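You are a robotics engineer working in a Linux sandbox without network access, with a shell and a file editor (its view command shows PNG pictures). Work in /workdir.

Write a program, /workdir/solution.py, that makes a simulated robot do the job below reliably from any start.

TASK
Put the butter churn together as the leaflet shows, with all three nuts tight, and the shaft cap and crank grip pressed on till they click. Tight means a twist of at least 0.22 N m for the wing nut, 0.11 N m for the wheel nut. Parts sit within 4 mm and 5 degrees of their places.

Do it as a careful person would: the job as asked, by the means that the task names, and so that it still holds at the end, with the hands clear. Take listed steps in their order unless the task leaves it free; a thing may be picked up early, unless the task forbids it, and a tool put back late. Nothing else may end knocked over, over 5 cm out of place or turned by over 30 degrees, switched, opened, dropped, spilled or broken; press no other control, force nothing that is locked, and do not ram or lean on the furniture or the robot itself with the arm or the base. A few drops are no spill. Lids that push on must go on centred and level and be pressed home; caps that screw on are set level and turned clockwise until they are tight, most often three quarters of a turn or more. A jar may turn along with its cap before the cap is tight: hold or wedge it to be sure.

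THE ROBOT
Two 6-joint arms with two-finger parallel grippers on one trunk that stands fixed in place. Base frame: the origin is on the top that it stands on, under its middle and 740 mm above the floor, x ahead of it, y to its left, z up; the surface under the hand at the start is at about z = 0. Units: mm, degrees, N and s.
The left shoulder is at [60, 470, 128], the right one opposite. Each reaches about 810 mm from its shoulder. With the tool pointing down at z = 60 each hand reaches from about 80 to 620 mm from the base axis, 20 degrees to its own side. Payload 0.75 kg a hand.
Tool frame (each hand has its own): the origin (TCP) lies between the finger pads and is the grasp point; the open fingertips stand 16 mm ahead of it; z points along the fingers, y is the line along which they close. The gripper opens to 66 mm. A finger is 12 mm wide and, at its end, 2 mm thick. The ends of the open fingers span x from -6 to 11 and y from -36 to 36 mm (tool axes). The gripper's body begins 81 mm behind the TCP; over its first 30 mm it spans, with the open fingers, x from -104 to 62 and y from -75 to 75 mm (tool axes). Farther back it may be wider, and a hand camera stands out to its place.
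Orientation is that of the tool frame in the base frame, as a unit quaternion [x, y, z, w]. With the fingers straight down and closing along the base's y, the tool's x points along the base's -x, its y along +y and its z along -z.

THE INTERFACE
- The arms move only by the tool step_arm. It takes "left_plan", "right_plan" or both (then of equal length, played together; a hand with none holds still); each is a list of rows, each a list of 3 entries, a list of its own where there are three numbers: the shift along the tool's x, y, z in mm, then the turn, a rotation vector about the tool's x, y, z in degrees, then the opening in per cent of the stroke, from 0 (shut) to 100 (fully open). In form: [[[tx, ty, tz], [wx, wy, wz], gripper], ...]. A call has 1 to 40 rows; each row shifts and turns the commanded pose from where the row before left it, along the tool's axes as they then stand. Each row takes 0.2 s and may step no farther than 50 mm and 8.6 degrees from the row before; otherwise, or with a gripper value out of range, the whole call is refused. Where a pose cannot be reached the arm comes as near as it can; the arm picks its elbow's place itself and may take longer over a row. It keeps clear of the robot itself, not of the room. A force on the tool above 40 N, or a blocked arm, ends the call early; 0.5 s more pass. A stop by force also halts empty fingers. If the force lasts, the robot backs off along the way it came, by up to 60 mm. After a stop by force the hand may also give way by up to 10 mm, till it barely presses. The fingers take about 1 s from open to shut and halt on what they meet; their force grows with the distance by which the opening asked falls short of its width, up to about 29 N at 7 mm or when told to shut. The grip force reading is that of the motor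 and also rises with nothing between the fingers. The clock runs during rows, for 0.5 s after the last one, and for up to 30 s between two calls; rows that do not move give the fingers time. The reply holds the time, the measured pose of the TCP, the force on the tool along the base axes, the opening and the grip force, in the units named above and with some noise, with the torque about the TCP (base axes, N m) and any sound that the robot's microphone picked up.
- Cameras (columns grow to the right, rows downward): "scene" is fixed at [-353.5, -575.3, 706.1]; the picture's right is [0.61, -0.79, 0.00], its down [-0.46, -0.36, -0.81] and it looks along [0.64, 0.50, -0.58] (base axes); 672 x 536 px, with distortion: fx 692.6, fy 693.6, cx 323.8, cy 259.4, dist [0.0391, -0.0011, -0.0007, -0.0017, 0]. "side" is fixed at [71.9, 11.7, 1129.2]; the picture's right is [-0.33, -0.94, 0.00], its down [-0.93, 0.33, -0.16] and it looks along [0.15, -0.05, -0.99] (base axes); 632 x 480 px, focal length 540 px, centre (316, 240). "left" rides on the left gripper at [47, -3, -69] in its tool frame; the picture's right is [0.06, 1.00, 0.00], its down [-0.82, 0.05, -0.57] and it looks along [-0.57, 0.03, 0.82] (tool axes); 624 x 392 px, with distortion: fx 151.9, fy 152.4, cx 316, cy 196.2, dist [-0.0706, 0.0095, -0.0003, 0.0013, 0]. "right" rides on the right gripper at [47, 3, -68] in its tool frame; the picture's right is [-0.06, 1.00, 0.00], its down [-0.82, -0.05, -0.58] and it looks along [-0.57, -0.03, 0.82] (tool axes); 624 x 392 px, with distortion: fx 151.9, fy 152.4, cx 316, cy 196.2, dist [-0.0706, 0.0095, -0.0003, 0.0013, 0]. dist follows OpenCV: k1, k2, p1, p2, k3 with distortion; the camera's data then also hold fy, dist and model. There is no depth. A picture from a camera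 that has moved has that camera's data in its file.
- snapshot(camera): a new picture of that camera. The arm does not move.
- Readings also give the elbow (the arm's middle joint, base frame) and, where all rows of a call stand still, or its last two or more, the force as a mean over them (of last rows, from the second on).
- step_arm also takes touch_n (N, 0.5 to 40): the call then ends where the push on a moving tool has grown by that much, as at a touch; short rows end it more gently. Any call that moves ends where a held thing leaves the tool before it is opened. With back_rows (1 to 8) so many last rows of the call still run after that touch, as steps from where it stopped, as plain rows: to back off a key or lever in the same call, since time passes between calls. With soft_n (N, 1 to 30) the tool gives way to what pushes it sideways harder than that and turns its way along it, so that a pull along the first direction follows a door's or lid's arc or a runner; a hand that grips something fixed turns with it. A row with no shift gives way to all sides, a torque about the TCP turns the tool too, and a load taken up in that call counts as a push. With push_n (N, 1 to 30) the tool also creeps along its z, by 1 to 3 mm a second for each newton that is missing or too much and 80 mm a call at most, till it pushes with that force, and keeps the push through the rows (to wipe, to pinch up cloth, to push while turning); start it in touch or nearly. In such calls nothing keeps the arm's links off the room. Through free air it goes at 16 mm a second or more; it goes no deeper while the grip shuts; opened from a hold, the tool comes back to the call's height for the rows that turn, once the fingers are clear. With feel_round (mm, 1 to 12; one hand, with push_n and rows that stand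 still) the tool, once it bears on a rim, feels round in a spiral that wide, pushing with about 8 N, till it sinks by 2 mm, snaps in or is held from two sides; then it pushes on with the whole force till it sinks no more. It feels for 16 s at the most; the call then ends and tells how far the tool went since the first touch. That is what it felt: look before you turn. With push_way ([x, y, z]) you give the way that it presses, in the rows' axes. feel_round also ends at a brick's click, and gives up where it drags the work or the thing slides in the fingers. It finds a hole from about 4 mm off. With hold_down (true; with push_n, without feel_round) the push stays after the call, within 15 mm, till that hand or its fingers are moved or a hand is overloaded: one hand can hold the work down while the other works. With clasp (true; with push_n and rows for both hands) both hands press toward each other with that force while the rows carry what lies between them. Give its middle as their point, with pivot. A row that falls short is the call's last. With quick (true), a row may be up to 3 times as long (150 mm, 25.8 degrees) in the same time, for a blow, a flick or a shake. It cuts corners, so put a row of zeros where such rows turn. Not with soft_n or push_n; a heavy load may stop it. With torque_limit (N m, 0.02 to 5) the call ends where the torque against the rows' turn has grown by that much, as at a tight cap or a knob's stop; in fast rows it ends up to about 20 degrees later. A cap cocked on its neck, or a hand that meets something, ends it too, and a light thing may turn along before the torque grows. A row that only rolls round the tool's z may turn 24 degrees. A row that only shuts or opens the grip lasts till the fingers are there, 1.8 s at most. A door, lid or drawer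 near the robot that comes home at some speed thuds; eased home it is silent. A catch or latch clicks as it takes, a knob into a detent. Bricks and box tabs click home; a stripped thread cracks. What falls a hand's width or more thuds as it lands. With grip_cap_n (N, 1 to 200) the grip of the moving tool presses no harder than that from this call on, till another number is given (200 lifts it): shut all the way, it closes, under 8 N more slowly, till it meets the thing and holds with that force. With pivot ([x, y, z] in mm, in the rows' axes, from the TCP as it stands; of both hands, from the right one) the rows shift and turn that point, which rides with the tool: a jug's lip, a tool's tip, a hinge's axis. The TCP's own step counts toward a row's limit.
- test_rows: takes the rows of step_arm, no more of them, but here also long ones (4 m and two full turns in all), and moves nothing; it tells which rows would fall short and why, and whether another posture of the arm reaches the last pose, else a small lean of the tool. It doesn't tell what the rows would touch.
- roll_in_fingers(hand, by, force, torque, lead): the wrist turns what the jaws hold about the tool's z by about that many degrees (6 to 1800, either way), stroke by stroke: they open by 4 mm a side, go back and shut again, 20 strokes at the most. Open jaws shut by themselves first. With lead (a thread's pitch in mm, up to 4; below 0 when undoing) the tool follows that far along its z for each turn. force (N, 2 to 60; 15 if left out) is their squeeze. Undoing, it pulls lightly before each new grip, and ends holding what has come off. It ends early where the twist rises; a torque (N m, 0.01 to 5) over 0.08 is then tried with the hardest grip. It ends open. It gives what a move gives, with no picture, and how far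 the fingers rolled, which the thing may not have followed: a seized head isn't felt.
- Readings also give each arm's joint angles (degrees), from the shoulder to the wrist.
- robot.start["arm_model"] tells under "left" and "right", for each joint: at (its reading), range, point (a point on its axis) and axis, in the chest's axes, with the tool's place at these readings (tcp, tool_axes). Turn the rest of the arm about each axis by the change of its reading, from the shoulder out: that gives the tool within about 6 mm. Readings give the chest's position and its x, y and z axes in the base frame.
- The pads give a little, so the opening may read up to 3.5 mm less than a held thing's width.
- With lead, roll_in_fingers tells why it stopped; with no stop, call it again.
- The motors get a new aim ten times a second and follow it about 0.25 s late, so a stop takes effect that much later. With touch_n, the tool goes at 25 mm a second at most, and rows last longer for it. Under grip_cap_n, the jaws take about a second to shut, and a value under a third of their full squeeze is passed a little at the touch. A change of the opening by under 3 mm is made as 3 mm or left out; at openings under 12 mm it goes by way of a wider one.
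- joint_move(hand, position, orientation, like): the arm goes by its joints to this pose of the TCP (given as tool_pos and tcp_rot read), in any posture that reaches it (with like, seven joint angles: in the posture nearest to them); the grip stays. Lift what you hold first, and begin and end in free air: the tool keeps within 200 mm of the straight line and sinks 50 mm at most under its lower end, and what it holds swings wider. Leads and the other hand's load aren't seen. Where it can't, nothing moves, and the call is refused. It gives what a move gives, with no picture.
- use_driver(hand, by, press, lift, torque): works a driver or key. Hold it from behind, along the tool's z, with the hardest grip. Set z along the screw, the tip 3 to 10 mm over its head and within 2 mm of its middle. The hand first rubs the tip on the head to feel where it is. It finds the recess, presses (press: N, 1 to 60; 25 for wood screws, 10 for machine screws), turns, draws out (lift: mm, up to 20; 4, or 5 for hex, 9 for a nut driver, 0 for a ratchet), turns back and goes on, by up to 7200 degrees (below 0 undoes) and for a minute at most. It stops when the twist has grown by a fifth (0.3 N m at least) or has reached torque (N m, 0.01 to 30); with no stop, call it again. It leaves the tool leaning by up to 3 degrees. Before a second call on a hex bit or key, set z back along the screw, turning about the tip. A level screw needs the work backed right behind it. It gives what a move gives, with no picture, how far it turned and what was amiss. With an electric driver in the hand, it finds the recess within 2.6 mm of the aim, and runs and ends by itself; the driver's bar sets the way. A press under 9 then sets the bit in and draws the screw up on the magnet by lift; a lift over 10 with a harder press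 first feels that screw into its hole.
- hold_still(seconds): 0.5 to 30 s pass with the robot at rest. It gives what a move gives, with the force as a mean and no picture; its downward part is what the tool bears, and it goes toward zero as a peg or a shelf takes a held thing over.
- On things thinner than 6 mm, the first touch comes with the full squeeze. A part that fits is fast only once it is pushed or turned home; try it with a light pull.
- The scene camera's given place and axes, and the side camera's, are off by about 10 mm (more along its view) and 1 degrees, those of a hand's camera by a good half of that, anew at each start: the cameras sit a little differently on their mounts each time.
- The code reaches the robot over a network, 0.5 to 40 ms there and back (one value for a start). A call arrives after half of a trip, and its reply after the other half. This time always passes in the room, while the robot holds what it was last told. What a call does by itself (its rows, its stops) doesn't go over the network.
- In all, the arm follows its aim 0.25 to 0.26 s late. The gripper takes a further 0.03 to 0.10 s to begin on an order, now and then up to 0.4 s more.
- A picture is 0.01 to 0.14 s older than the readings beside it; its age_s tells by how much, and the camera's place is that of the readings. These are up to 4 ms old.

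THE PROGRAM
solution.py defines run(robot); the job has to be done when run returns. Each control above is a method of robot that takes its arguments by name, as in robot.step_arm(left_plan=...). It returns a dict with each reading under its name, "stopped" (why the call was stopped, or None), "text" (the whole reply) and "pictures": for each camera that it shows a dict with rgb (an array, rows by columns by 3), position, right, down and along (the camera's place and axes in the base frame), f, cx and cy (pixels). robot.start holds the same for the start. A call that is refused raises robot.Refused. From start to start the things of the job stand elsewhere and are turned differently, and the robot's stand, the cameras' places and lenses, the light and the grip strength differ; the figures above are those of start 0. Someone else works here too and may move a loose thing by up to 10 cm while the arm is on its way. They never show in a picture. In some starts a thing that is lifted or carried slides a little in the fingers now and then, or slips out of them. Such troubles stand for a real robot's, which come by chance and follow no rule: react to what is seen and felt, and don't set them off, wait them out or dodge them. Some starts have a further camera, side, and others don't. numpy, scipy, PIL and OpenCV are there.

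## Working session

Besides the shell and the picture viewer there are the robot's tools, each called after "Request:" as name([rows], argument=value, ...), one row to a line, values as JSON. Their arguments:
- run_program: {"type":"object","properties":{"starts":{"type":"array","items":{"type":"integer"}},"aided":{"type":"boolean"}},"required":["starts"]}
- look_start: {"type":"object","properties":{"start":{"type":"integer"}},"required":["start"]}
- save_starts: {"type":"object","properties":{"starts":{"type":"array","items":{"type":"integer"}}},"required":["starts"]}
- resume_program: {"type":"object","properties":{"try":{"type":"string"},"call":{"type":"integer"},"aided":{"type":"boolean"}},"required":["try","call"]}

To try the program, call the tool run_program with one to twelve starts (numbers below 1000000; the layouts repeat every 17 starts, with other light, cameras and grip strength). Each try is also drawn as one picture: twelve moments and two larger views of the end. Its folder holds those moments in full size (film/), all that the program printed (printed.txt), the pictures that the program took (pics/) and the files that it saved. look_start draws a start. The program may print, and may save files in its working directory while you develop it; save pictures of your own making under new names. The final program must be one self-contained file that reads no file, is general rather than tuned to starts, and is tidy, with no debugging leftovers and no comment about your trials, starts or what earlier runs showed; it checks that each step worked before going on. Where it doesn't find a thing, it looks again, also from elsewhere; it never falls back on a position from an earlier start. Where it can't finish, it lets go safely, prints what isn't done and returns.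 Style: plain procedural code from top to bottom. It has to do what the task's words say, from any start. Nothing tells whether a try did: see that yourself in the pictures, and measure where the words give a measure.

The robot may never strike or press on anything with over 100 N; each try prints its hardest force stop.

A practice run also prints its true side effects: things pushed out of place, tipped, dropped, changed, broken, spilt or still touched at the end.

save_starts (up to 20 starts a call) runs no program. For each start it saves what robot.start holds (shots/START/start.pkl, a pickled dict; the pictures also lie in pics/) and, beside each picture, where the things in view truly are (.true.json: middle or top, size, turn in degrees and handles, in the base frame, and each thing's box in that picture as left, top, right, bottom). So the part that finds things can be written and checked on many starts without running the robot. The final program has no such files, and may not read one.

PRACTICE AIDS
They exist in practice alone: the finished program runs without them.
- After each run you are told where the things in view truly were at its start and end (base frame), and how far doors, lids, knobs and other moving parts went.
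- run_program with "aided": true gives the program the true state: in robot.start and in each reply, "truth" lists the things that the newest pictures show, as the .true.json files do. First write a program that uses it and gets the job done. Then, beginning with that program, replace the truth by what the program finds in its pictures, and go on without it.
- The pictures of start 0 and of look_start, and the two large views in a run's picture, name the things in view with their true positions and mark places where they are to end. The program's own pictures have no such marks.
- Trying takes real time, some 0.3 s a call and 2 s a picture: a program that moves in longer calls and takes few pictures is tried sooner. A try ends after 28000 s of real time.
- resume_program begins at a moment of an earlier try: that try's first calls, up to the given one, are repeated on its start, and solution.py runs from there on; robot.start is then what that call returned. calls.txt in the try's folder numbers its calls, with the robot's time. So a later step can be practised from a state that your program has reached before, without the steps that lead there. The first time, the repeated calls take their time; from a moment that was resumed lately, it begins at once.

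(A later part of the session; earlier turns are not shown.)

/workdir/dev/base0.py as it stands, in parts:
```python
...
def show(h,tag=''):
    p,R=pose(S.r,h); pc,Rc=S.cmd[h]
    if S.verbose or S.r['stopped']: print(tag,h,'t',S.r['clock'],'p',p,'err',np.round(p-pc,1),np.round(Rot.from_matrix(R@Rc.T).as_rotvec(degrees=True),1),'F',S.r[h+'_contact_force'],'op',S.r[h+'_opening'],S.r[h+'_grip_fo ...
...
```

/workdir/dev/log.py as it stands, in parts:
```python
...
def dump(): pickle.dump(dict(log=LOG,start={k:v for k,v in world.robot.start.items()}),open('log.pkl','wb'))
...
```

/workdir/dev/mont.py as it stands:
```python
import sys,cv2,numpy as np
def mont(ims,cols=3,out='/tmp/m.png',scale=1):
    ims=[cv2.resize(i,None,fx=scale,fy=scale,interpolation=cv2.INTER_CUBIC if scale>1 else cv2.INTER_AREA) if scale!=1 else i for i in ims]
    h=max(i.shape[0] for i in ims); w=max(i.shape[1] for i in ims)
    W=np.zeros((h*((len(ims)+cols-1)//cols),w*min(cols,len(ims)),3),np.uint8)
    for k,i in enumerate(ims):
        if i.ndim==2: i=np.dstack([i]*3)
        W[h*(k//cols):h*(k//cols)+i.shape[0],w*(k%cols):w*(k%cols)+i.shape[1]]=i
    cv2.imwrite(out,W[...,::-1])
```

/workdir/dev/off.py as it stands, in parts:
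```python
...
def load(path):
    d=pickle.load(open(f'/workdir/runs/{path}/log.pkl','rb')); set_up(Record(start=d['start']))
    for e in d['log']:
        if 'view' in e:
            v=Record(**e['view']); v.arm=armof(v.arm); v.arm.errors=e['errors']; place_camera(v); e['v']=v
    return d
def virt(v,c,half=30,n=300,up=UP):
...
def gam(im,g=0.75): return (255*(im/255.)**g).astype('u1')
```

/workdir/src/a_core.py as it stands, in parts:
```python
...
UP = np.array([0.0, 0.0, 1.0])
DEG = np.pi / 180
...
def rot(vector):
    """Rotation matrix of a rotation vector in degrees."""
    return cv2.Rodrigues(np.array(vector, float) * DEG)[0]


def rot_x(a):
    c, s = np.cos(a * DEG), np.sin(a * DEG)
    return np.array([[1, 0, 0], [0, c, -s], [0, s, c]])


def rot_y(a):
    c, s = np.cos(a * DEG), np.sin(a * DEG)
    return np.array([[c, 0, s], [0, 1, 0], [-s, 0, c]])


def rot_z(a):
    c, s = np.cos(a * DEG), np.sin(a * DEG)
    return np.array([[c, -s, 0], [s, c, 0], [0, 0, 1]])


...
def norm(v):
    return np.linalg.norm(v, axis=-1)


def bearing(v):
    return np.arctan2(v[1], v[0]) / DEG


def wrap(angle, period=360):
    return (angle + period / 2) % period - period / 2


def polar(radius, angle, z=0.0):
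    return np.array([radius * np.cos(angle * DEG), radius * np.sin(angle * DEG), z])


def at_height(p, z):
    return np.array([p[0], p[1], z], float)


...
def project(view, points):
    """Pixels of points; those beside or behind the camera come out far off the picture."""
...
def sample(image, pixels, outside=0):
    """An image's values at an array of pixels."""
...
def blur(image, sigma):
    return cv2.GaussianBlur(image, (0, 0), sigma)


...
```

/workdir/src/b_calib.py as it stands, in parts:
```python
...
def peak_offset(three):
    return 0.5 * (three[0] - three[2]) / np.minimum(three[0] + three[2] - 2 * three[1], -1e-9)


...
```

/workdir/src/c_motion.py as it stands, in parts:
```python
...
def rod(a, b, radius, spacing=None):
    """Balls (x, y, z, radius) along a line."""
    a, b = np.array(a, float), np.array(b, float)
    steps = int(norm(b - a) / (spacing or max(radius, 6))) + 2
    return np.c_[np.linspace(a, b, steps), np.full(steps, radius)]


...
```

View /tmp/m.png

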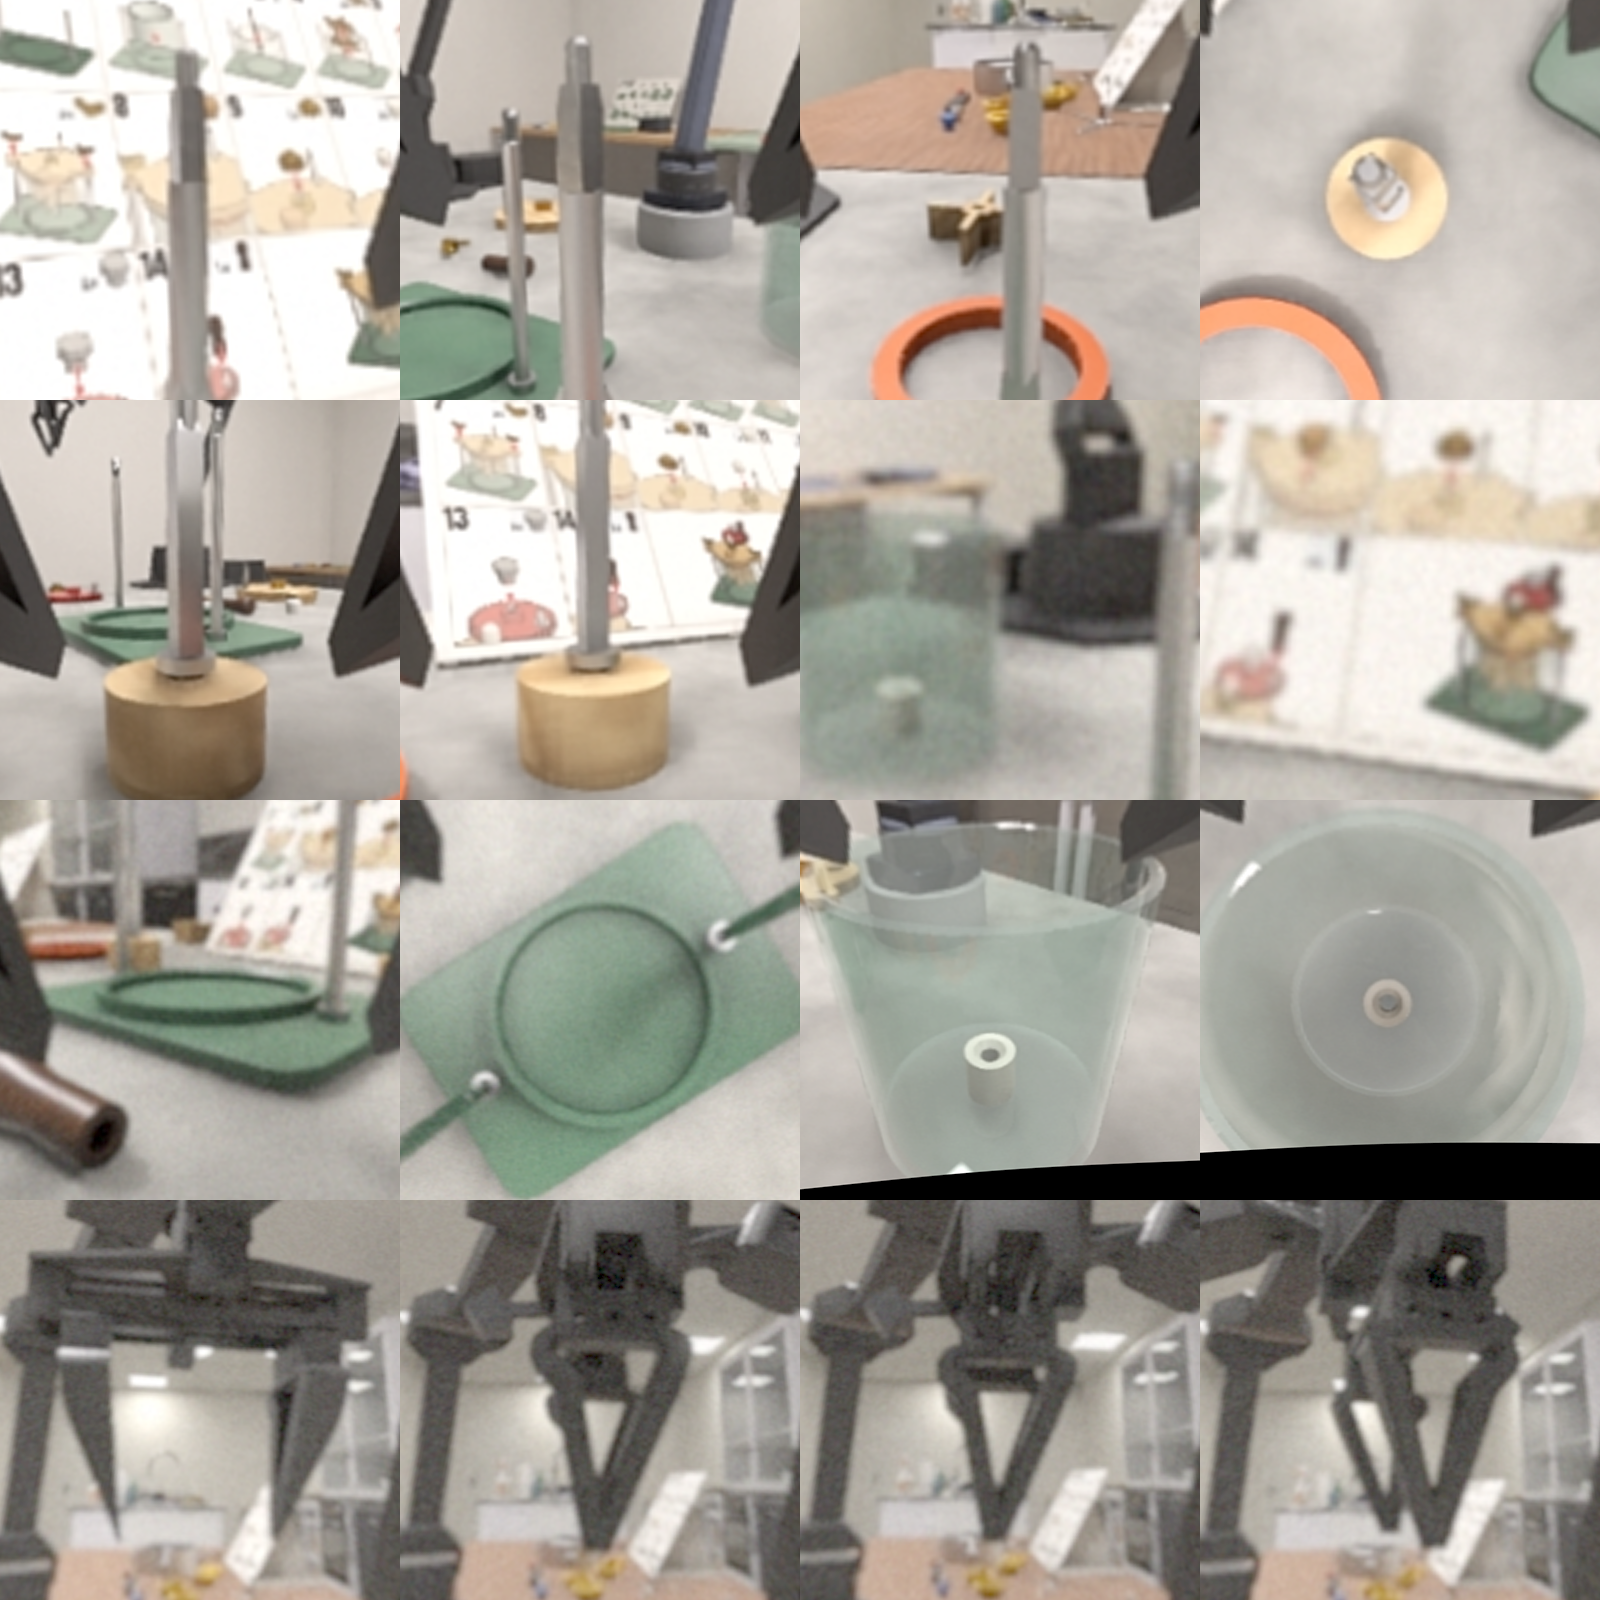

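```bash
cd /workdir; cat > src/d_shapes.py <<'E'
# ---------------------------------------------------------------- the parts' shapes

def circle(radius, at=(0, 0)):
    a = np.linspace(0, 2 * np.pi, 97)[:-1]
    return np.c_[np.cos(a), np.sin(a)] * radius + at


def rounded(length, width, corner=0.0):
    """Outline of a rectangle with round corners."""
    quarter = circle(corner)[:25:4] + [length / 2 - corner, width / 2 - corner]
    return np.vstack([quarter, quarter[::-1] * [-1, 1], -quarter, quarter[::-1] * [1, -1]])


def repeated(piece, count):
    """Outline made of a piece that repeats round the middle."""
    return np.vstack([np.array(piece) @ rot_z(360 * k / count)[:2, :2].T for k in range(count)])


def filled(outlines, cell):
    """A raster of the area within some outlines, with the origin in its middle."""
    half = int(max(abs(o).max() for o in outlines) / cell) + 3
    raster = np.zeros((2 * half + 1, 2 * half + 1), np.uint8)
    for outline in outlines:
        cv2.fillPoly(raster, [np.round((outline[:, ::-1] / cell + half) * 16).astype(np.int32)], 1, shift=4)
    return raster, half


def joined(*outlines):
    raster, half = filled(outlines, 0.1)
    contour = cv2.findContours(raster, cv2.RETR_EXTERNAL, cv2.CHAIN_APPROX_NONE)[0][0]
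    return (cv2.approxPolyDP(contour, 1.2, True)[:, 0, ::-1] - half) * 0.1


def slab(outline, low, high, hole=False, axes=np.eye(3), rims=(True, True)):
    """An outline drawn out between two heights."""
    raster, half = filled([outline], 0.25)
    depth = cv2.distanceTransform(raster, cv2.DIST_L2, 3) - cv2.distanceTransform(1 - raster, cv2.DIST_L2, 3)
    return Record(outline=outline, low=low, high=high, hole=hole, axes=axes, rims=rims, depth=depth * 0.25, half=half,
                  profile=None)


def turned(profile, at=(0, 0), hole=False, rims=(True, True)):
    """A round piece, from its radius at rising heights."""
    profile = np.array(profile, float)
    return Record(profile=profile, at=np.array(at, float), low=profile[0, 0], high=profile[-1, 0], hole=hole,
                  axes=np.eye(3), rims=rims)


def disc(radius, low, high, at=(0, 0), hole=False, rims=(True, True)):
    return turned([(low, radius), (high, radius)], at, hole, rims)


def depth_in(piece, points):
    """How far points lie inside a piece; negative outside."""
    local = points @ piece.axes
    if piece.profile is None:
        index = np.clip(np.round(local[:, :2] / 0.25).astype(int) + piece.half, 0, 2 * piece.half)
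        across = piece.depth[index[:, 0], index[:, 1]]
    else:
        across = np.interp(local[:, 2], *piece.profile.T) - norm(local[:, :2] - piece.at)
    return across if piece.hole else np.minimum(across, np.minimum(local[:, 2] - piece.low, piece.high - local[:, 2]))


def inside(shape, points):
    solid = np.zeros(len(points), bool)
    near = np.flatnonzero((norm(points[:, :2]) < shape.radius) & (points[:, 2] > 0) & (points[:, 2] < shape.height))
    points = points[near]
    for piece in shape.pieces:
        if piece.hole:
            solid[near] &= ~((depth_in(piece, points) > -0.4) & (points[:, 2] >= piece.low) & (points[:, 2] <= piece.high))
        else:
            solid[near] |= depth_in(piece, points) > 0.4
    return solid


def along_outline(outline, spacing):
    """Evenly spaced points of an outline, with its direction there."""
    closed = np.vstack([outline, outline[:1]])
    run = np.r_[0, np.cumsum(norm(np.diff(closed, axis=0)))]
    marks = np.arange(0.4, run[-1] - 0.3, spacing)
    ahead, behind = (np.c_[np.interp(marks + d, run, closed[:, 0]), np.interp(marks + d, run, closed[:, 1])] for d in (0.3, -0.3))
    return (ahead + behind) / 2, (ahead - behind) / norm(ahead - behind)[:, None]


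def make_shape(pieces, spacing, period=0, clear=False):
    """A part's edges (point, direction), round flanks (axis point, radius, slope) and balls. period: its symmetry."""
    edges, flanks, balls = [np.zeros((0, 6))], [np.zeros((0, 5))], []
    for piece in pieces:
        round_piece = piece.profile is not None
        rims = [circle(r, piece.at) for r in piece.profile[[0, -1], 1]] if round_piece else [piece.outline] * 2
        for outline, z, shown in zip(rims, (piece.low, piece.high), piece.rims):
            xy, way = along_outline(outline, min(spacing, np.ptp(outline) / 6))
            if shown:
                edges.append(np.c_[np.c_[xy, np.full(len(xy), z)] @ piece.axes.T, np.c_[way, 0 * way[:, 0]] @ piece.axes.T])
        if piece.hole:
            continue
        levels = np.arange(piece.low + 1, piece.high - 0.9, spacing)
        if round_piece:
            radii = [np.interp(levels + d, *piece.profile.T) for d in (0, 0.5, -0.5)]
            flanks.append(np.c_[np.tile(piece.at, (len(levels), 1)), levels, radii[0], radii[1] - radii[2]])
        elif len(piece.outline) == 4:
            edges += [np.c_[np.tile(corner, (len(levels), 1)), levels, np.tile(UP, (len(levels), 1))] for corner in piece.outline]
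        widest = max(rims, key=np.ptp)
        if np.ptp(widest, axis=0).max() < 16:
            balls.append(rod((*widest.mean(0), piece.low + 2), (*widest.mean(0), piece.high - 2), np.ptp(widest[:, 0]) / 2))
        else:
            xy = along_outline(widest, 7)[0]
            for z in np.arange(piece.high - 1, piece.low, -14):
                balls.append(np.c_[np.c_[xy, np.full(len(xy), z)] @ piece.axes.T, np.full(len(xy), 1.5)])
    edges, balls = np.vstack(edges), np.vstack(balls)
    return Record(pieces=[] if clear else pieces, edges=edges, flanks=np.vstack(flanks), balls=balls, period=period,
                  radius=norm(balls[:, :2]).max() + 4, height=max((p.high for p in pieces if p.axes[2, 2] > 0.9)) + 10)


def square(side):
    return repeated([(side / 2, side / 2)], 4)


def gear(teeth, root, tip, root_width, middle_width, tip_width):
    flank = np.array([(root, root_width / 2), (0.45 * root + 0.55 * tip, middle_width / 2), (tip, tip_width / 2)])
    return repeated(np.vstack([flank * [1, -1], flank[::-1]]), teeth)


STUD, AXLE, CORK_HOLE, CRANK = 70.0, 50.0, -33.0, 28.0
TOP, BOTTOM, NEITHER = (False, True), (True, False), (False, False)


def make_shapes():
    ends = ((STUD, 0), (-STUD, 0))
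    wing = np.array([(7.5, 2), (17, 9), (18, 17), (15.5, 20), (11, 19), (6.5, 10)])
    return {
        "base": make_shape([slab(rounded(190, 130, 12), 0, 8), disc(57.5, 8, 14, rims=TOP), disc(53.5, 8, 14, hole=True, rims=TOP)]
                           + [piece for at in ends for piece in (
                               disc(7, 8, 12, at, rims=TOP), disc(4, 12, 138, at, rims=TOP), disc(3, 138, 148, at, rims=TOP))], 5, 180),
        "jar": make_shape([disc(52, 0, 112), disc(49, 4, 112, hole=True), disc(9, 4, 30, rims=TOP),
                           disc(6, 29, 30, hole=True, rims=TOP)], 5, clear=True),
        "holder": make_shape([disc(20, 0, 28)], 3),
        "shaft": make_shape([disc(3.5, 0, 28, rims=BOTTOM), disc(9, 28, 32), slab(square(10), 32, 94, rims=NEITHER),
                             disc(4, 98, 133, rims=TOP), slab(square(6), 133, 146, rims=NEITHER), disc(2.2, 150, 158, rims=TOP)], 2, 90),
        "paddle": make_shape([slab(repeated([(11, -3), (41, -3), (41, 3), (11, 3), (11, 11)], 4), 0, 30),
                              slab(square(10.6), 0, 30, hole=True, rims=TOP)], 3, 90),
        "seal": make_shape([disc(47.5, 0, 10, rims=BOTTOM), disc(55, 10, 14), disc(42, 0, 14, hole=True)], 4),
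        "lid": make_shape([slab(joined(circle(58), rounded(172, 28, 6), circle(15, (0, AXLE))), 0, 12), disc(12, 12, 24),
                           disc(4.5, 12, 47, (0, AXLE)), disc(3, 47, 55, (0, AXLE), rims=TOP), disc(4.5, 0, 24, hole=True, rims=TOP),
                           disc(9.5, 0, 12, (0, CORK_HOLE), True, TOP)] + [disc(4.5, 0, 12, at, True, TOP) for at in ends], 4, 360),
        "wing nut": make_shape([disc(8, 0, 10), slab(wing, -2.2, 2.2, axes=rot_x(90)), slab(wing * [-1, 1], -2.2, 2.2, axes=rot_x(90)),
                                disc(4, 0, 10, hole=True)], 1.2, 180),
        "cork": make_shape([disc(9, 0, 12, rims=BOTTOM), disc(13, 12, 26)], 1.5),
        "pinion": make_shape([slab(gear(10, 8.7, 14, 3, 3, 1), 0, 10), disc(8, 10, 16), slab(square(6.6), 0, 16, hole=True, rims=TOP)], 1.2, 180),
        "cap": make_shape([turned([(0, 8), (12, 8), (14, 7.3)])], 1.2),
        "spacer": make_shape([disc(9.5, 0, 12), disc(5, 0, 12, hole=True)], 1.2),
        "wheel": make_shape([slab(gear(32, 35.5, 40.5, 5, 3.4, 1.2), 0, 10, rims=TOP), disc(11, 10, 19), disc(7.5, 10, 12, (CRANK, 0), rims=TOP),
                             disc(3, 12, 27, (CRANK, 0), rims=TOP), disc(4.5, 0, 19, hole=True, rims=TOP)], 2, 360),
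        "wheel nut": make_shape([disc(7.5, 0, 10, rims=BOTTOM), slab(repeated([polar(12, 0)[:2], polar(10.8, 22.5)[:2]], 8), 10, 21.5)], 1.2, 45),
        "grip": make_shape([turned([(0, 7.5), (18, 7.5), (25, 8.4), (33, 10.2), (40, 10.5), (44, 10), (47, 8), (48, 5)], rims=BOTTOM),
                            disc(3.5, 0, 15, hole=True, rims=BOTTOM)], 1.5),
    }


E
cat > src/e_fit.py <<'E'
# ---------------------------------------------------------------- fitting shapes to the edges in pictures

RAY_STEPS = np.r_[0.8, 1.6, 2.5, 4:30:2, 30:130:5]
ON_TABLE = np.array([1, 1, 0, 0, 0, 1.0])


def edge_maps(view):
    """The products of the picture's colour slopes, in units of its noise."""
    if not hasattr(view, "slopes"):
        image = blur(np.sqrt(view.rgb.astype(np.float32) + 3), 0.8)
        grey = image.mean(2, keepdims=True)
        image = grey + 1.6 * (image - grey)
        du, dv = cv2.Scharr(image, cv2.CV_32F, 1, 0), cv2.Scharr(image, cv2.CV_32F, 0, 1)
        slopes = np.dstack([(du * du).sum(2), (du * dv).sum(2), (dv * dv).sum(2)])
        noise = np.percentile(slopes[..., 0] + slopes[..., 2], 35)
        view.slopes = slopes / np.float32(max(noise, 3.0))
    return view.slopes


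def unseen(view, points, solids):
    """Which points are off the picture, or behind the fingers or some solids (shape, place, axes)."""
    pixels = project(view, points)
    hidden = (pixels < 3).any(1) | (pixels > np.array(view.rgb.shape[1::-1]) - 4).any(1)
    way = view.eye - points
    length = norm(way)[:, None]
    marks = (points[:, None] + (way / length)[:, None] * np.minimum(RAY_STEPS, length)[..., None]).reshape(-1, 3)
    for shape, p, axes in solids:
        hidden |= inside(shape, (marks - p) @ axes).reshape(len(points), -1).any(1)
    x, y, z = np.moveaxis((view.eye - (way / length)[:, None] * np.minimum(np.arange(16, 110, 3), length)[..., None] - view.p) @ view.axes, 2, 0)
    back, out = 16 - z, abs(y) - view.opening / 2
    return hidden | ((back > -1.5) & (abs(x) < 7.5 + 0.3 * back) & (out > -0.7) & (out < 4.5 + 0.27 * back)).any(1)


def seen_edges(view, shape, p, axes, others=()):
    """Points and directions, in the part's axes, of the edges that this view should show."""
    eye = (view.eye - p) @ axes
    points, ways = [shape.edges[:, :3]], [shape.edges[:, 3:]]
    middle, radius, slope = shape.flanks[:, :3], shape.flanks[:, 3], shape.flanks[:, 4]
    to_eye = eye - middle
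    cosine = (radius + slope * to_eye[:, 2]) / np.maximum(norm(to_eye[:, :2]), 1e-6)
    shows = abs(cosine) < 0.9
    for side in (1, -1):
        a = np.arctan2(to_eye[shows, 1], to_eye[shows, 0]) + side * np.arccos(cosine[shows])
        out = np.c_[np.cos(a), np.sin(a), 0 * a]
        points.append(middle[shows] + out * radius[shows, None])
        ways.append(UP + out * slope[shows, None])
    points, ways = np.vstack(points), np.vstack(ways)
    solids = [(shape, p, axes)] + [(part.shape, part.p, part.axes) for part in others]
    shown = ~unseen(view, points @ axes.T + p, solids)
    return points[shown], ways[shown]


def edge_tracks(views, shape, p, axes, others, pivot, basis):
    """For each view: pixels and normals of the edges, and how the pixels move with the part's six freedoms."""
    tracks = []
    for view in views:
        points, ways = seen_edges(view, shape, p, axes, others)
        points, ways = points @ axes.T + p, ways @ axes.T
        pixels = project(view, points)
        tangent = project(view, points + 0.1 * ways) - pixels
        scale = 0.1 * view.matrix[0, 0] / norm(points - view.eye)
        long = norm(tangent) > 0.3 * scale
        points, pixels, tangent = points[long], pixels[long], tangent[long] / norm(tangent[long])[:, None]
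        shifts = [0.1 * b for b in basis.T] + [np.cross(0.1 * DEG * b, points - pivot) for b in basis.T]
        motion = np.stack([project(view, points + s) - pixels for s in shifts], 2) / 0.1
        if len(points):
            tracks.append((edge_maps(view), pixels, tangent[:, ::-1] * [1, -1], motion))
    return tracks


def across_edges(slopes, pixels, normals):
    """Squared slope across and along the edges, at pixels (..., edge, 2)."""
    s = sample(slopes, pixels)
    u, v = normals.T
    across = s[..., 0] * u * u + 2 * s[..., 1] * u * v + s[..., 2] * v * v
    return np.maximum(across, 0), np.maximum(s[..., 0] + s[..., 2] - across, 0)


def edge_support(tracks, steps):
    """How well the pictures bear out the edges, from 0 to about 1, after each of these steps."""
    total, count = 0, 0
    for slopes, pixels, normals, motion in tracks:
        some = np.s_[::max(len(pixels) * len(steps) // 400000, 1)]
        shifted = pixels[some] + np.einsum("nuk,hk->hnu", motion[some], steps)
        across, along = across_edges(slopes, shifted, normals[some])
        support = (across - along) / (across + along + 6) * (0.6 + 0.4 * across / (across + 150))
        total, count = total + support.mean(1) * len(pixels), count + len(pixels)
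    return total / max(count, 1) + np.zeros(len(steps))


def edge_misfits(tracks, reach):
    """Distance to the picture's edge along each normal, its weight, and how it changes with the six freedoms."""
    offsets = np.arange(-reach - 1, reach + 1.1, 0.5)
    misfits, weights, changes = [], [], []
    for slopes, pixels, normals, motion in tracks:
        across, along = across_edges(slopes, pixels + offsets[:, None, None] * normals, normals)
        strength = np.sqrt(across)
        peaks = (strength[2:-2] >= strength[1:-3]) & (strength[2:-2] > strength[3:-1]) & (across[2:-2] > along[2:-2])
        merit = peaks * np.sqrt(strength[2:-2]) * np.exp(-0.5 * (offsets[2:-2, None] / (0.6 * reach)) ** 2)
        best, each = merit.argmax(0) + 2, np.arange(len(pixels))
        three = [strength[best + d, each] for d in (-2, 0, 2)]
        misfits.append(offsets[best] + np.clip(peak_offset(three), -0.5, 0.5))
        weights.append((merit.max(0) > 0) * three[1] ** 2 / (three[1] ** 2 + 12))
        changes.append(np.einsum("nu,nuk->nk", normals, motion))
    return np.concatenate(misfits), np.concatenate(weights), np.vstack(changes)


def fit(views, shape, p, axes, spread, others=(), pivot=None, basis=np.eye(3), search=True):
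    """Fits a shape to the views, starting from a pose that is known to within spread (3 mm, 3 degrees along basis).

    Gives place, axes and the edges' support."""
    spread, total = np.array(spread, float), np.zeros(6)
    pivot = p if pivot is None else pivot
    free = spread > 0
    dice = np.random.default_rng(0)
    for stage in ((1.0, 0.25) if search else ()) + (None,) * 5:
        tracks = edge_tracks(views, shape, p, axes, others, pivot, basis)
        if sum(len(track[1]) for track in tracks) < 12:
            return p, axes, 0.0
        if stage:
            steps = dice.uniform(-1.5, 1.5, (1500, 6)) * spread * stage
            for shrink in (0.25, 0.1, 0):
                merit = edge_support(tracks, steps) - 0.01 * (((total + steps)[:, free] / spread[free]) ** 2).sum(1)
                best = steps[np.argsort(-merit)[:10]]
                steps = np.vstack([best, np.repeat(best, 30, 0) + dice.normal(0, shrink * stage, (300, 6)) * spread])
            step = best[0]
        else:
            misfit, weight, change = edge_misfits(tracks, 2)
            step = np.zeros(6)
            for _ in range(3):
                w = weight / (1 + ((misfit - change @ step) / 0.5) ** 2) / 1.5 ** 2
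                a = change[:, free]
                step[free] = np.linalg.solve(a.T @ (a * w[:, None]) + np.diag(spread[free] ** -2),
                                             a.T @ (w * misfit) - total[free] / spread[free] ** 2)
        total += step
        turn = rot(basis @ step[3:])
        p, axes, pivot = pivot + turn @ (p - pivot) + basis @ step[:3], turn @ axes, pivot + basis @ step[:3]
    return p, axes, float(edge_support(tracks, step[None])[0])


E
cat >> dev/off.py <<'E'
def overlay(v,items,c,half,n=300,g=0.75):
    im,to=virt(v,c,half,n); im=gam(im,g).copy()
    for shape,p,axes in items:
        P,W=seen_edges(v,shape,p,axes)
        for u in to(P@axes.T+p):
            if 0<=u[0]<n-1 and 0<=u[1]<n-1: im[int(u[1]+.5),int(u[0]+.5)]=(0,255,255); im[int(u[1]+.5)-1,int(u[0]+.5)]=(0,0,255)
    return im
NAMES={'churn base':'base','churn jar':'jar','churn shaft':'shaft','churn paddle':'paddle','seal ring':'seal','churn lid':'lid','small pinion':'pinion','spacer bush':'spacer','crank wheel':'wheel','cork stopper':'cork','wing nut':'wing nut','shaft cap':'cap','wheel nut':'wheel nut','crank grip':'grip'}
E
cat > dev/t6.py <<'E'
from off import *
t=time.time(); SH=make_shapes(); print(time.time()-t,{k:(len(s.edges),len(s.balls)) for k,s in SH.items()})
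res={}
for run in ('007_start5','007_start9'):
  d=load(run)
  for t in d['start']['truth']:
    n=NAMES[t['name']]; c=np.array(t['centre']); V=[e['v'] for e in d['log'] if e['tag']==t['name'] and norm(e['c'][:2]-c[:2])<(80 if n=='base' else 3)]
    if not V: continue
    s=SH[n]; best=[]; t0=time.time()
    for dy in ((0,90,180,270) if n in('wing nut','grip','lid','wheel') else (0,)):
        A=rot_z(t['yaw']+dy); p=at_height(c,4 if n=='shaft' else 0); sp=[3,3,.7,0,0,6 if s.period else 0]
        if n=='wing nut': A=A@rot_x(90); p=c-A@[0,0,10]; sp=[3,3,1,5,5,6]
        if n=='grip': A=A@rot_y(86); p=c-A@[0,0,24]; sp=[3,3,1,3,3,6]
        if n=='lid': p=p-A@[0,3.5,0]
        if n=='shaft': sp=[3,3,1,2,2,10]
        best.append((*fit(V,s,p,A,sp,pivot=c),dy))
    p,A,sc,dy=max(best,key=lambda b:b[2])
    print(run[-1],n,'p',p-at_height(c,0),'dyaw',dy,round(wrap(bearing(A[:,0 if n!='grip' else 2])-t['yaw']),1),'z',A[:,2],'sc',[round(b[2],2) for b in best],round(time.time()-t0,1))
    res[run,n]=(V,p,A,c)
pickle.dump({k:([{a:b for a,b in vars(v).items() if a not in('slopes',)} for v in V],p,A,c) for k,(V,p,A,c) in res.items()},open('/tmp/fits.pkl','wb'))
E
python3 dev/t6.py
```

```text
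0.03602266311645508 {'base': (425, 195), 'jar': (294, 392), 'holder': (84, 36), 'shaft': (260, 37), 'paddle': (244, 141), 'seal': (381, 93), 'lid': (345, 89), 'wing nut': (282, 22), 'cork': (146, 20), 'pinion': (350, 29), 'cap': (80, 8), 'spacer': (152, 9), 'wheel': (346, 79), 'wheel nut': (161, 13), 'grip': (50, 7)}
5 base p [ 5.71 -0.22  1.58] dyaw 0 0.4 z [0. 0. 1.] sc [0.54] 1.2
5 jar p [ 4.54 -0.78  0.51] dyaw 0 0.0 z [0. 0. 1.] sc [0.39] 0.7
5 shaft p [3.65 0.2  3.17] dyaw 0 -10.4 z [0.01 0.   1.  ] sc [0.43] 0.7
5 paddle p [ 3.4  -0.15  0.17] dyaw 0 -0.5 z [0. 0. 1.] sc [0.69] 0.4
5 seal p [ 4.67 -0.63  0.86] dyaw 0 0.0 z [0. 0. 1.] sc [0.88] 0.5
5 lid p [ 2.82 -0.35  1.94] dyaw 0 -0.3 z [0. 0. 1.] sc [0.59, 0.3, 0.45, 0.3] 2.3
5 pinion p [ 5.28 -2.06 -0.27] dyaw 0 0.7 z [0. 0. 1.] sc [0.12] 0.6
5 spacer p [ 7.1   0.49 -0.29] dyaw 0 0.0 z [0. 0. 1.] sc [0.7] 0.4
5 wheel p [ 7.21 -0.   -0.29] dyaw 0 -5.2 z [0. 0. 1.] sc [0.37, 0.14, 0.13, 0.13] 2.5
5 cork p [ 5.56  1.48 -0.89] dyaw 0 0.0 z [0. 0. 1.] sc [0.55] 0.3
5 wing nut p [16.39 -0.09  7.68] dyaw 0 -0.2 z [-1.    0.09 -0.01] sc [0.44, 0.05, 0.18, 0.09] 1.3
5 wing nut p [10.29 -8.16  7.77] dyaw 0 -0.3 z [-0.4   0.92 -0.03] sc [0.41, 0.11, 0.16, 0.12] 1.2
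5 cap p [5.81 0.1  0.08] dyaw 0 0.0 z [0. 0. 1.] sc [0.46] 0.3
5 wheel nut p [ 6.86  1.36 -0.14] dyaw 0 0.2 z [0. 0. 1.] sc [0.3] 0.4
5 grip p [ 12.39 -22.51   8.27] dyaw 180 -179.9 z [-0.24  0.97  0.05] sc [0.29, -0.08, 0.53, -0.01] 0.9
9 base p [0.73 0.89 1.44] dyaw 0 0.2 z [0. 0. 1.] sc [0.66] 1.1
9 jar p [ 1.16  0.79 -0.61] dyaw 0 0.0 z [0. 0. 1.] sc [0.38] 0.6
9 shaft p [ 0.96 -0.12  2.86] dyaw 0 -2.8 z [-0.  0.  1.] sc [0.44] 0.7
9 paddle p [ 0.83 -0.24 -0.08] dyaw 0 -0.7 z [0. 0. 1.] sc [0.68] 0.5
9 seal p [ 1.49 -0.65  0.33] dyaw 0 0.0 z [0. 0. 1.] sc [0.87] 0.6
9 lid p [-4.28  0.06  2.05] dyaw 0 0.2 z [0. 0. 1.] sc [0.61, 0.32, 0.48, 0.31] 2.3
9 pinion p [-1.33 -0.71 -0.3 ] dyaw 0 -1.0 z [0. 0. 1.] sc [0.22] 0.5
9 spacer p [-1.01 -0.28  0.14] dyaw 0 0.0 z [0. 0. 1.] sc [0.72] 0.4
9 wheel p [-1.49 -1.08 -0.37] dyaw 0 -5.5 z [0. 0. 1.] sc [0.39, 0.36, 0.35, 0.36] 2.1
9 cork p [ 0.87  0.1  -0.58] dyaw 0 0.0 z [0. 0. 1.] sc [0.74] 0.3
9 wing nut p [-8.5  -4.91  7.77] dyaw 0 -0.6 z [ 0.85  0.52 -0.01] sc [0.45, 0.08, 0.17, 0.11] 1.2
9 wing nut p [-2.18  8.68  7.78] dyaw 0 -1.0 z [ 0.12 -0.99 -0.02] sc [0.45, 0.11, 0.13, 0.13] 1.1
9 cap p [ 1.72  0.24 -0.49] dyaw 0 0.0 z [0. 0. 1.] sc [0.64] 0.3
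9 wheel nut p [-0.53 -0.31 -0.1 ] dyaw 0 -0.3 z [0. 0. 1.] sc [0.36] 0.3
9 grip p [-24.1    2.42   7.99] dyaw 180 179.1 z [ 1.   -0.07  0.07] sc [0.33, -0.05, 0.53, 0.0] 0.8
```

```bash
cd /workdir && ls && wc -l src/*.py dev/*.py && cat src/a_core.py
```

```text
build.sh
dev
pics
runs
shots
solution.py
src
start0
tab.py
  211 src/a_core.py
  102 src/b_calib.py
  221 src/c_motion.py
  159 src/d_shapes.py
  140 src/e_fit.py
   11 dev/an1.py
   53 dev/an2.py
    9 dev/an3.py
   22 dev/arm.py
   43 dev/base0.py
   19 dev/cam.py
   14 dev/kin.py
   17 dev/leaf.py
    8 dev/log.py
   61 dev/main_close.py
    9 dev/mont.py
   35 dev/off.py
  139 dev/sfm.py
   18 dev/t1.py
   12 dev/t2.py
   12 dev/t3.py
    9 dev/t4.py
   10 dev/t5.py
   20 dev/t6.py
 1354 total
"""Assembles the butter churn in the order of its leaflet, with the two hand cameras as the only eyes."""
from types import SimpleNamespace as Record

import cv2
import numpy as np
from scipy import ndimage
from scipy.optimize import least_squares, linear_sum_assignment
from scipy.spatial.transform import Rotation

HANDS = ("left", "right")
UP = np.array([0.0, 0.0, 1.0])
DEG = np.pi / 180
world = Record()


class Trouble(Exception):
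    """A step did not go as it should."""


# ---------------------------------------------------------------- geometry

def rot(vector):
    """Rotation matrix of a rotation vector in degrees."""
    return cv2.Rodrigues(np.array(vector, float) * DEG)[0]


def rot_x(a):
    c, s = np.cos(a * DEG), np.sin(a * DEG)
    return np.array([[1, 0, 0], [0, c, -s], [0, s, c]])


def rot_y(a):
    c, s = np.cos(a * DEG), np.sin(a * DEG)
    return np.array([[c, 0, s], [0, 1, 0], [-s, 0, c]])


def rot_z(a):
    c, s = np.cos(a * DEG), np.sin(a * DEG)
    return np.array([[c, -s, 0], [s, c, 0], [0, 0, 1]])


def rot_vector(matrix):
    return Rotation.from_matrix(matrix).as_rotvec() / DEG


def norm(v):
    return np.linalg.norm(v, axis=-1)


def bearing(v):
    return np.arctan2(v[1], v[0]) / DEG


def wrap(angle, period=360):
    return (angle + period / 2) % period - period / 2


def polar(radius, angle, z=0.0):
    return np.array([radius * np.cos(angle * DEG), radius * np.sin(angle * DEG), z])


def at_height(p, z):
    return np.array([p[0], p[1], z], float)


def facing(yaw, pitch=0.0):
    """Tool axes with the fingers down, the camera looking toward yaw, and the fingers swung that way by pitch."""
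    return rot_z(yaw) @ rot_y(180 - pitch)


# ---------------------------------------------------------------- the arms

UPPER_ARM = np.array([59.55, 0.0, 300.0])
FOREARM, WRIST = 300.0, 199.8
FLANGE = rot_y(90)
JOINT_LOW = np.array([-168, -70, -74, -120, 14, -165])
JOINT_HIGH = np.array([168, 66, 80, 120, 121, 165])


def forward(q):
    """TCP, tool axes and elbow, from the shoulder, at six joint angles."""
    upper = rot_z(q[0]) @ rot_y(q[1])
    fore = upper @ rot_y(q[2])
    tool = fore @ rot_x(q[3]) @ rot_y(q[4]) @ rot_x(q[5]) @ FLANGE
    elbow = upper @ UPPER_ARM
    return elbow + FOREARM * fore[:, 0] + WRIST * tool[:, 2], tool, elbow


def inverse(p, axes):
    """Joint angles for a TCP given from the shoulder; the elbow is straight where it is out of reach."""
    w = p - WRIST * axes[:, 2]
    d, a, bend = norm(w), norm(UPPER_ARM), np.arctan2(UPPER_ARM[0], UPPER_ARM[2]) / DEG
    at_shoulder = np.arccos(np.clip((a * a + d * d - FOREARM ** 2) / (2 * a * d), -1, 1)) / DEG
    at_elbow = np.arccos(np.clip((a * a + FOREARM ** 2 - d * d) / (2 * a * FOREARM), -1, 1)) / DEG
    q = [bearing(w), np.arctan2(norm(w[:2]), w[2]) / DEG - at_shoulder - bend, 90 - at_elbow + bend]
    m = (rot_z(q[0]) @ rot_y(q[1] + q[2])).T @ axes @ FLANGE.T
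    wrist = [np.arctan2(m[1, 0], -m[2, 0]), np.arccos(np.clip(m[0, 0], -1, 1)), np.arctan2(m[0, 1], m[0, 2])]
    return np.r_[q, np.array(wrist) / DEG]


def true_pose(arm, q, errors=None):
    """Where the tool really is. errors: joint zeros, shift and tilt of the shoulder, turn and shift of the camera."""
    e = arm.errors if errors is None else errors
    p, axes, _ = forward(q + e[:6])
    tilt = rot([e[9], e[10], 0])
    return arm.shoulder + e[6:9] + tilt @ p, tilt @ axes


def joints_for(arm, p, axes):
    """The joint readings at which the tool really has this pose."""
    e = arm.errors
    tilt = rot([e[9], e[10], 0])
    return inverse(tilt.T @ (p - arm.shoulder - e[6:9]), tilt.T @ axes) - e[:6]


def take_readings(reply):
    world.reply = reply
    for arm in world.arms:
        arm.read = np.array(reply[arm.name + "_tool_pos"]) - arm.shoulder
        arm.q = inverse(arm.read, Rotation.from_quat(reply[arm.name + "_tcp_rot"]).as_matrix())
        arm.p, arm.axes = true_pose(arm, arm.q)
        arm.opening = reply[arm.name + "_opening"]
        arm.force = np.array(reply[arm.name + "_contact_force"])


def set_up(robot):
    world.robot, world.arms = robot, []
    start = robot.start
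    for name in HANDS:
        shoulder = np.array(start["chest position"]) + start["arm_model"][name]["point"][1]
        world.arms.append(Record(name=name, shoulder=shoulder, errors=np.zeros(17), grip=66.0, held=None))
    take_readings(start)
    for arm in world.arms:
        arm.aim = arm.q.copy()
        camera, axes = start["pictures"][arm.name], forward(arm.q)[1]
        arm.mount_axes = axes.T @ picture_axes(camera)
        arm.mount = axes.T @ (np.array(camera["position"]) - arm.shoulder - arm.read)


# ---------------------------------------------------------------- cameras

def picture_axes(camera):
    u, _, v = np.linalg.svd(np.array([camera["right"], camera["down"], camera["along"]], float).T)
    return u @ v


def place_camera(view, errors=None):
    """Camera position and axes of a view under its arm's calibration."""
    arm = view.arm
    e = arm.errors if errors is None else errors
    view.p, view.axes = true_pose(arm, view.q, e)
    view.eye = view.p + view.axes @ (arm.mount + e[14:17])
    view.frame = view.axes @ rot(e[11:14]) @ arm.mount_axes


def make_view(arm, camera):
    axes = picture_axes(camera) @ arm.mount_axes.T
    q = inverse(np.array(camera["position"]) - axes @ arm.mount - arm.shoulder, axes)
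    matrix = np.array([[camera["f"], 0, camera["cx"]], [0, camera.get("fy", camera["f"]), camera["cy"]], [0, 0, 1]])
    view = Record(arm=arm, q=q, rgb=camera["rgb"], matrix=matrix, dist=np.array(camera.get("dist", [0] * 5), float),
                  opening=arm.opening)
    place_camera(view)
    return view


def look(arm):
    return make_view(arm, world.robot.snapshot(camera=arm.name)["pictures"][arm.name])


def project(view, points):
    """Pixels of points; those beside or behind the camera come out far off the picture."""
    c = (points - view.eye) @ view.frame
    depth = np.maximum(c[..., 2], 0.28 * norm(c[..., :2]) + 1e-6)
    x, y = c[..., 0] / depth, c[..., 1] / depth
    k1, k2, p1, p2, k3 = view.dist
    r = x * x + y * y
    u = view.matrix[0, 0] * (x * k + 2 * p1 * x * y + p2 * (r + 2 * x * x)) + view.matrix[0, 2]
    v = view.matrix[1, 1] * (y * k + p1 * (r + 2 * y * y) + 2 * p2 * x * y) + view.matrix[1, 2]
    return np.stack([u, v], -1)


def camera_rays(view, pixels):
    flat = cv2.undistortPointsIter(np.array(pixels, float).reshape(-1, 1, 2), view.matrix, view.dist, None, None,
                                   (cv2.TERM_CRITERIA_COUNT, 40, 0)).reshape(-1, 2)
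    return np.c_[flat, np.ones(len(flat))]


def on_level(view, rays, z=0.0):
    """Where rays of the camera meet the level z."""
    d = rays @ view.frame.T
    return view.eye + d * ((z - view.eye[2]) / d[:, 2:])


def sample(image, pixels, outside=0):
    """An image's values at an array of pixels."""
    flat = pixels.reshape(-1, 2).astype(np.float32)
    grid = np.zeros((-(-len(flat) // 512) * 512, 2), np.float32)
    grid[:len(flat)] = flat
    values = cv2.remap(image, grid.reshape(-1, 512, 2), None, cv2.INTER_LINEAR, borderValue=(outside,) * 4)
    return values.reshape(len(grid), -1)[:len(flat)].reshape(pixels.shape[:-1] + image.shape[2:])


def blur(image, sigma):
    return cv2.GaussianBlur(image, (0, 0), sigma)


def masked_blur(image, mask, sigma):
    return blur(image * mask, sigma) / (blur(mask, sigma) + 1e-4)
```

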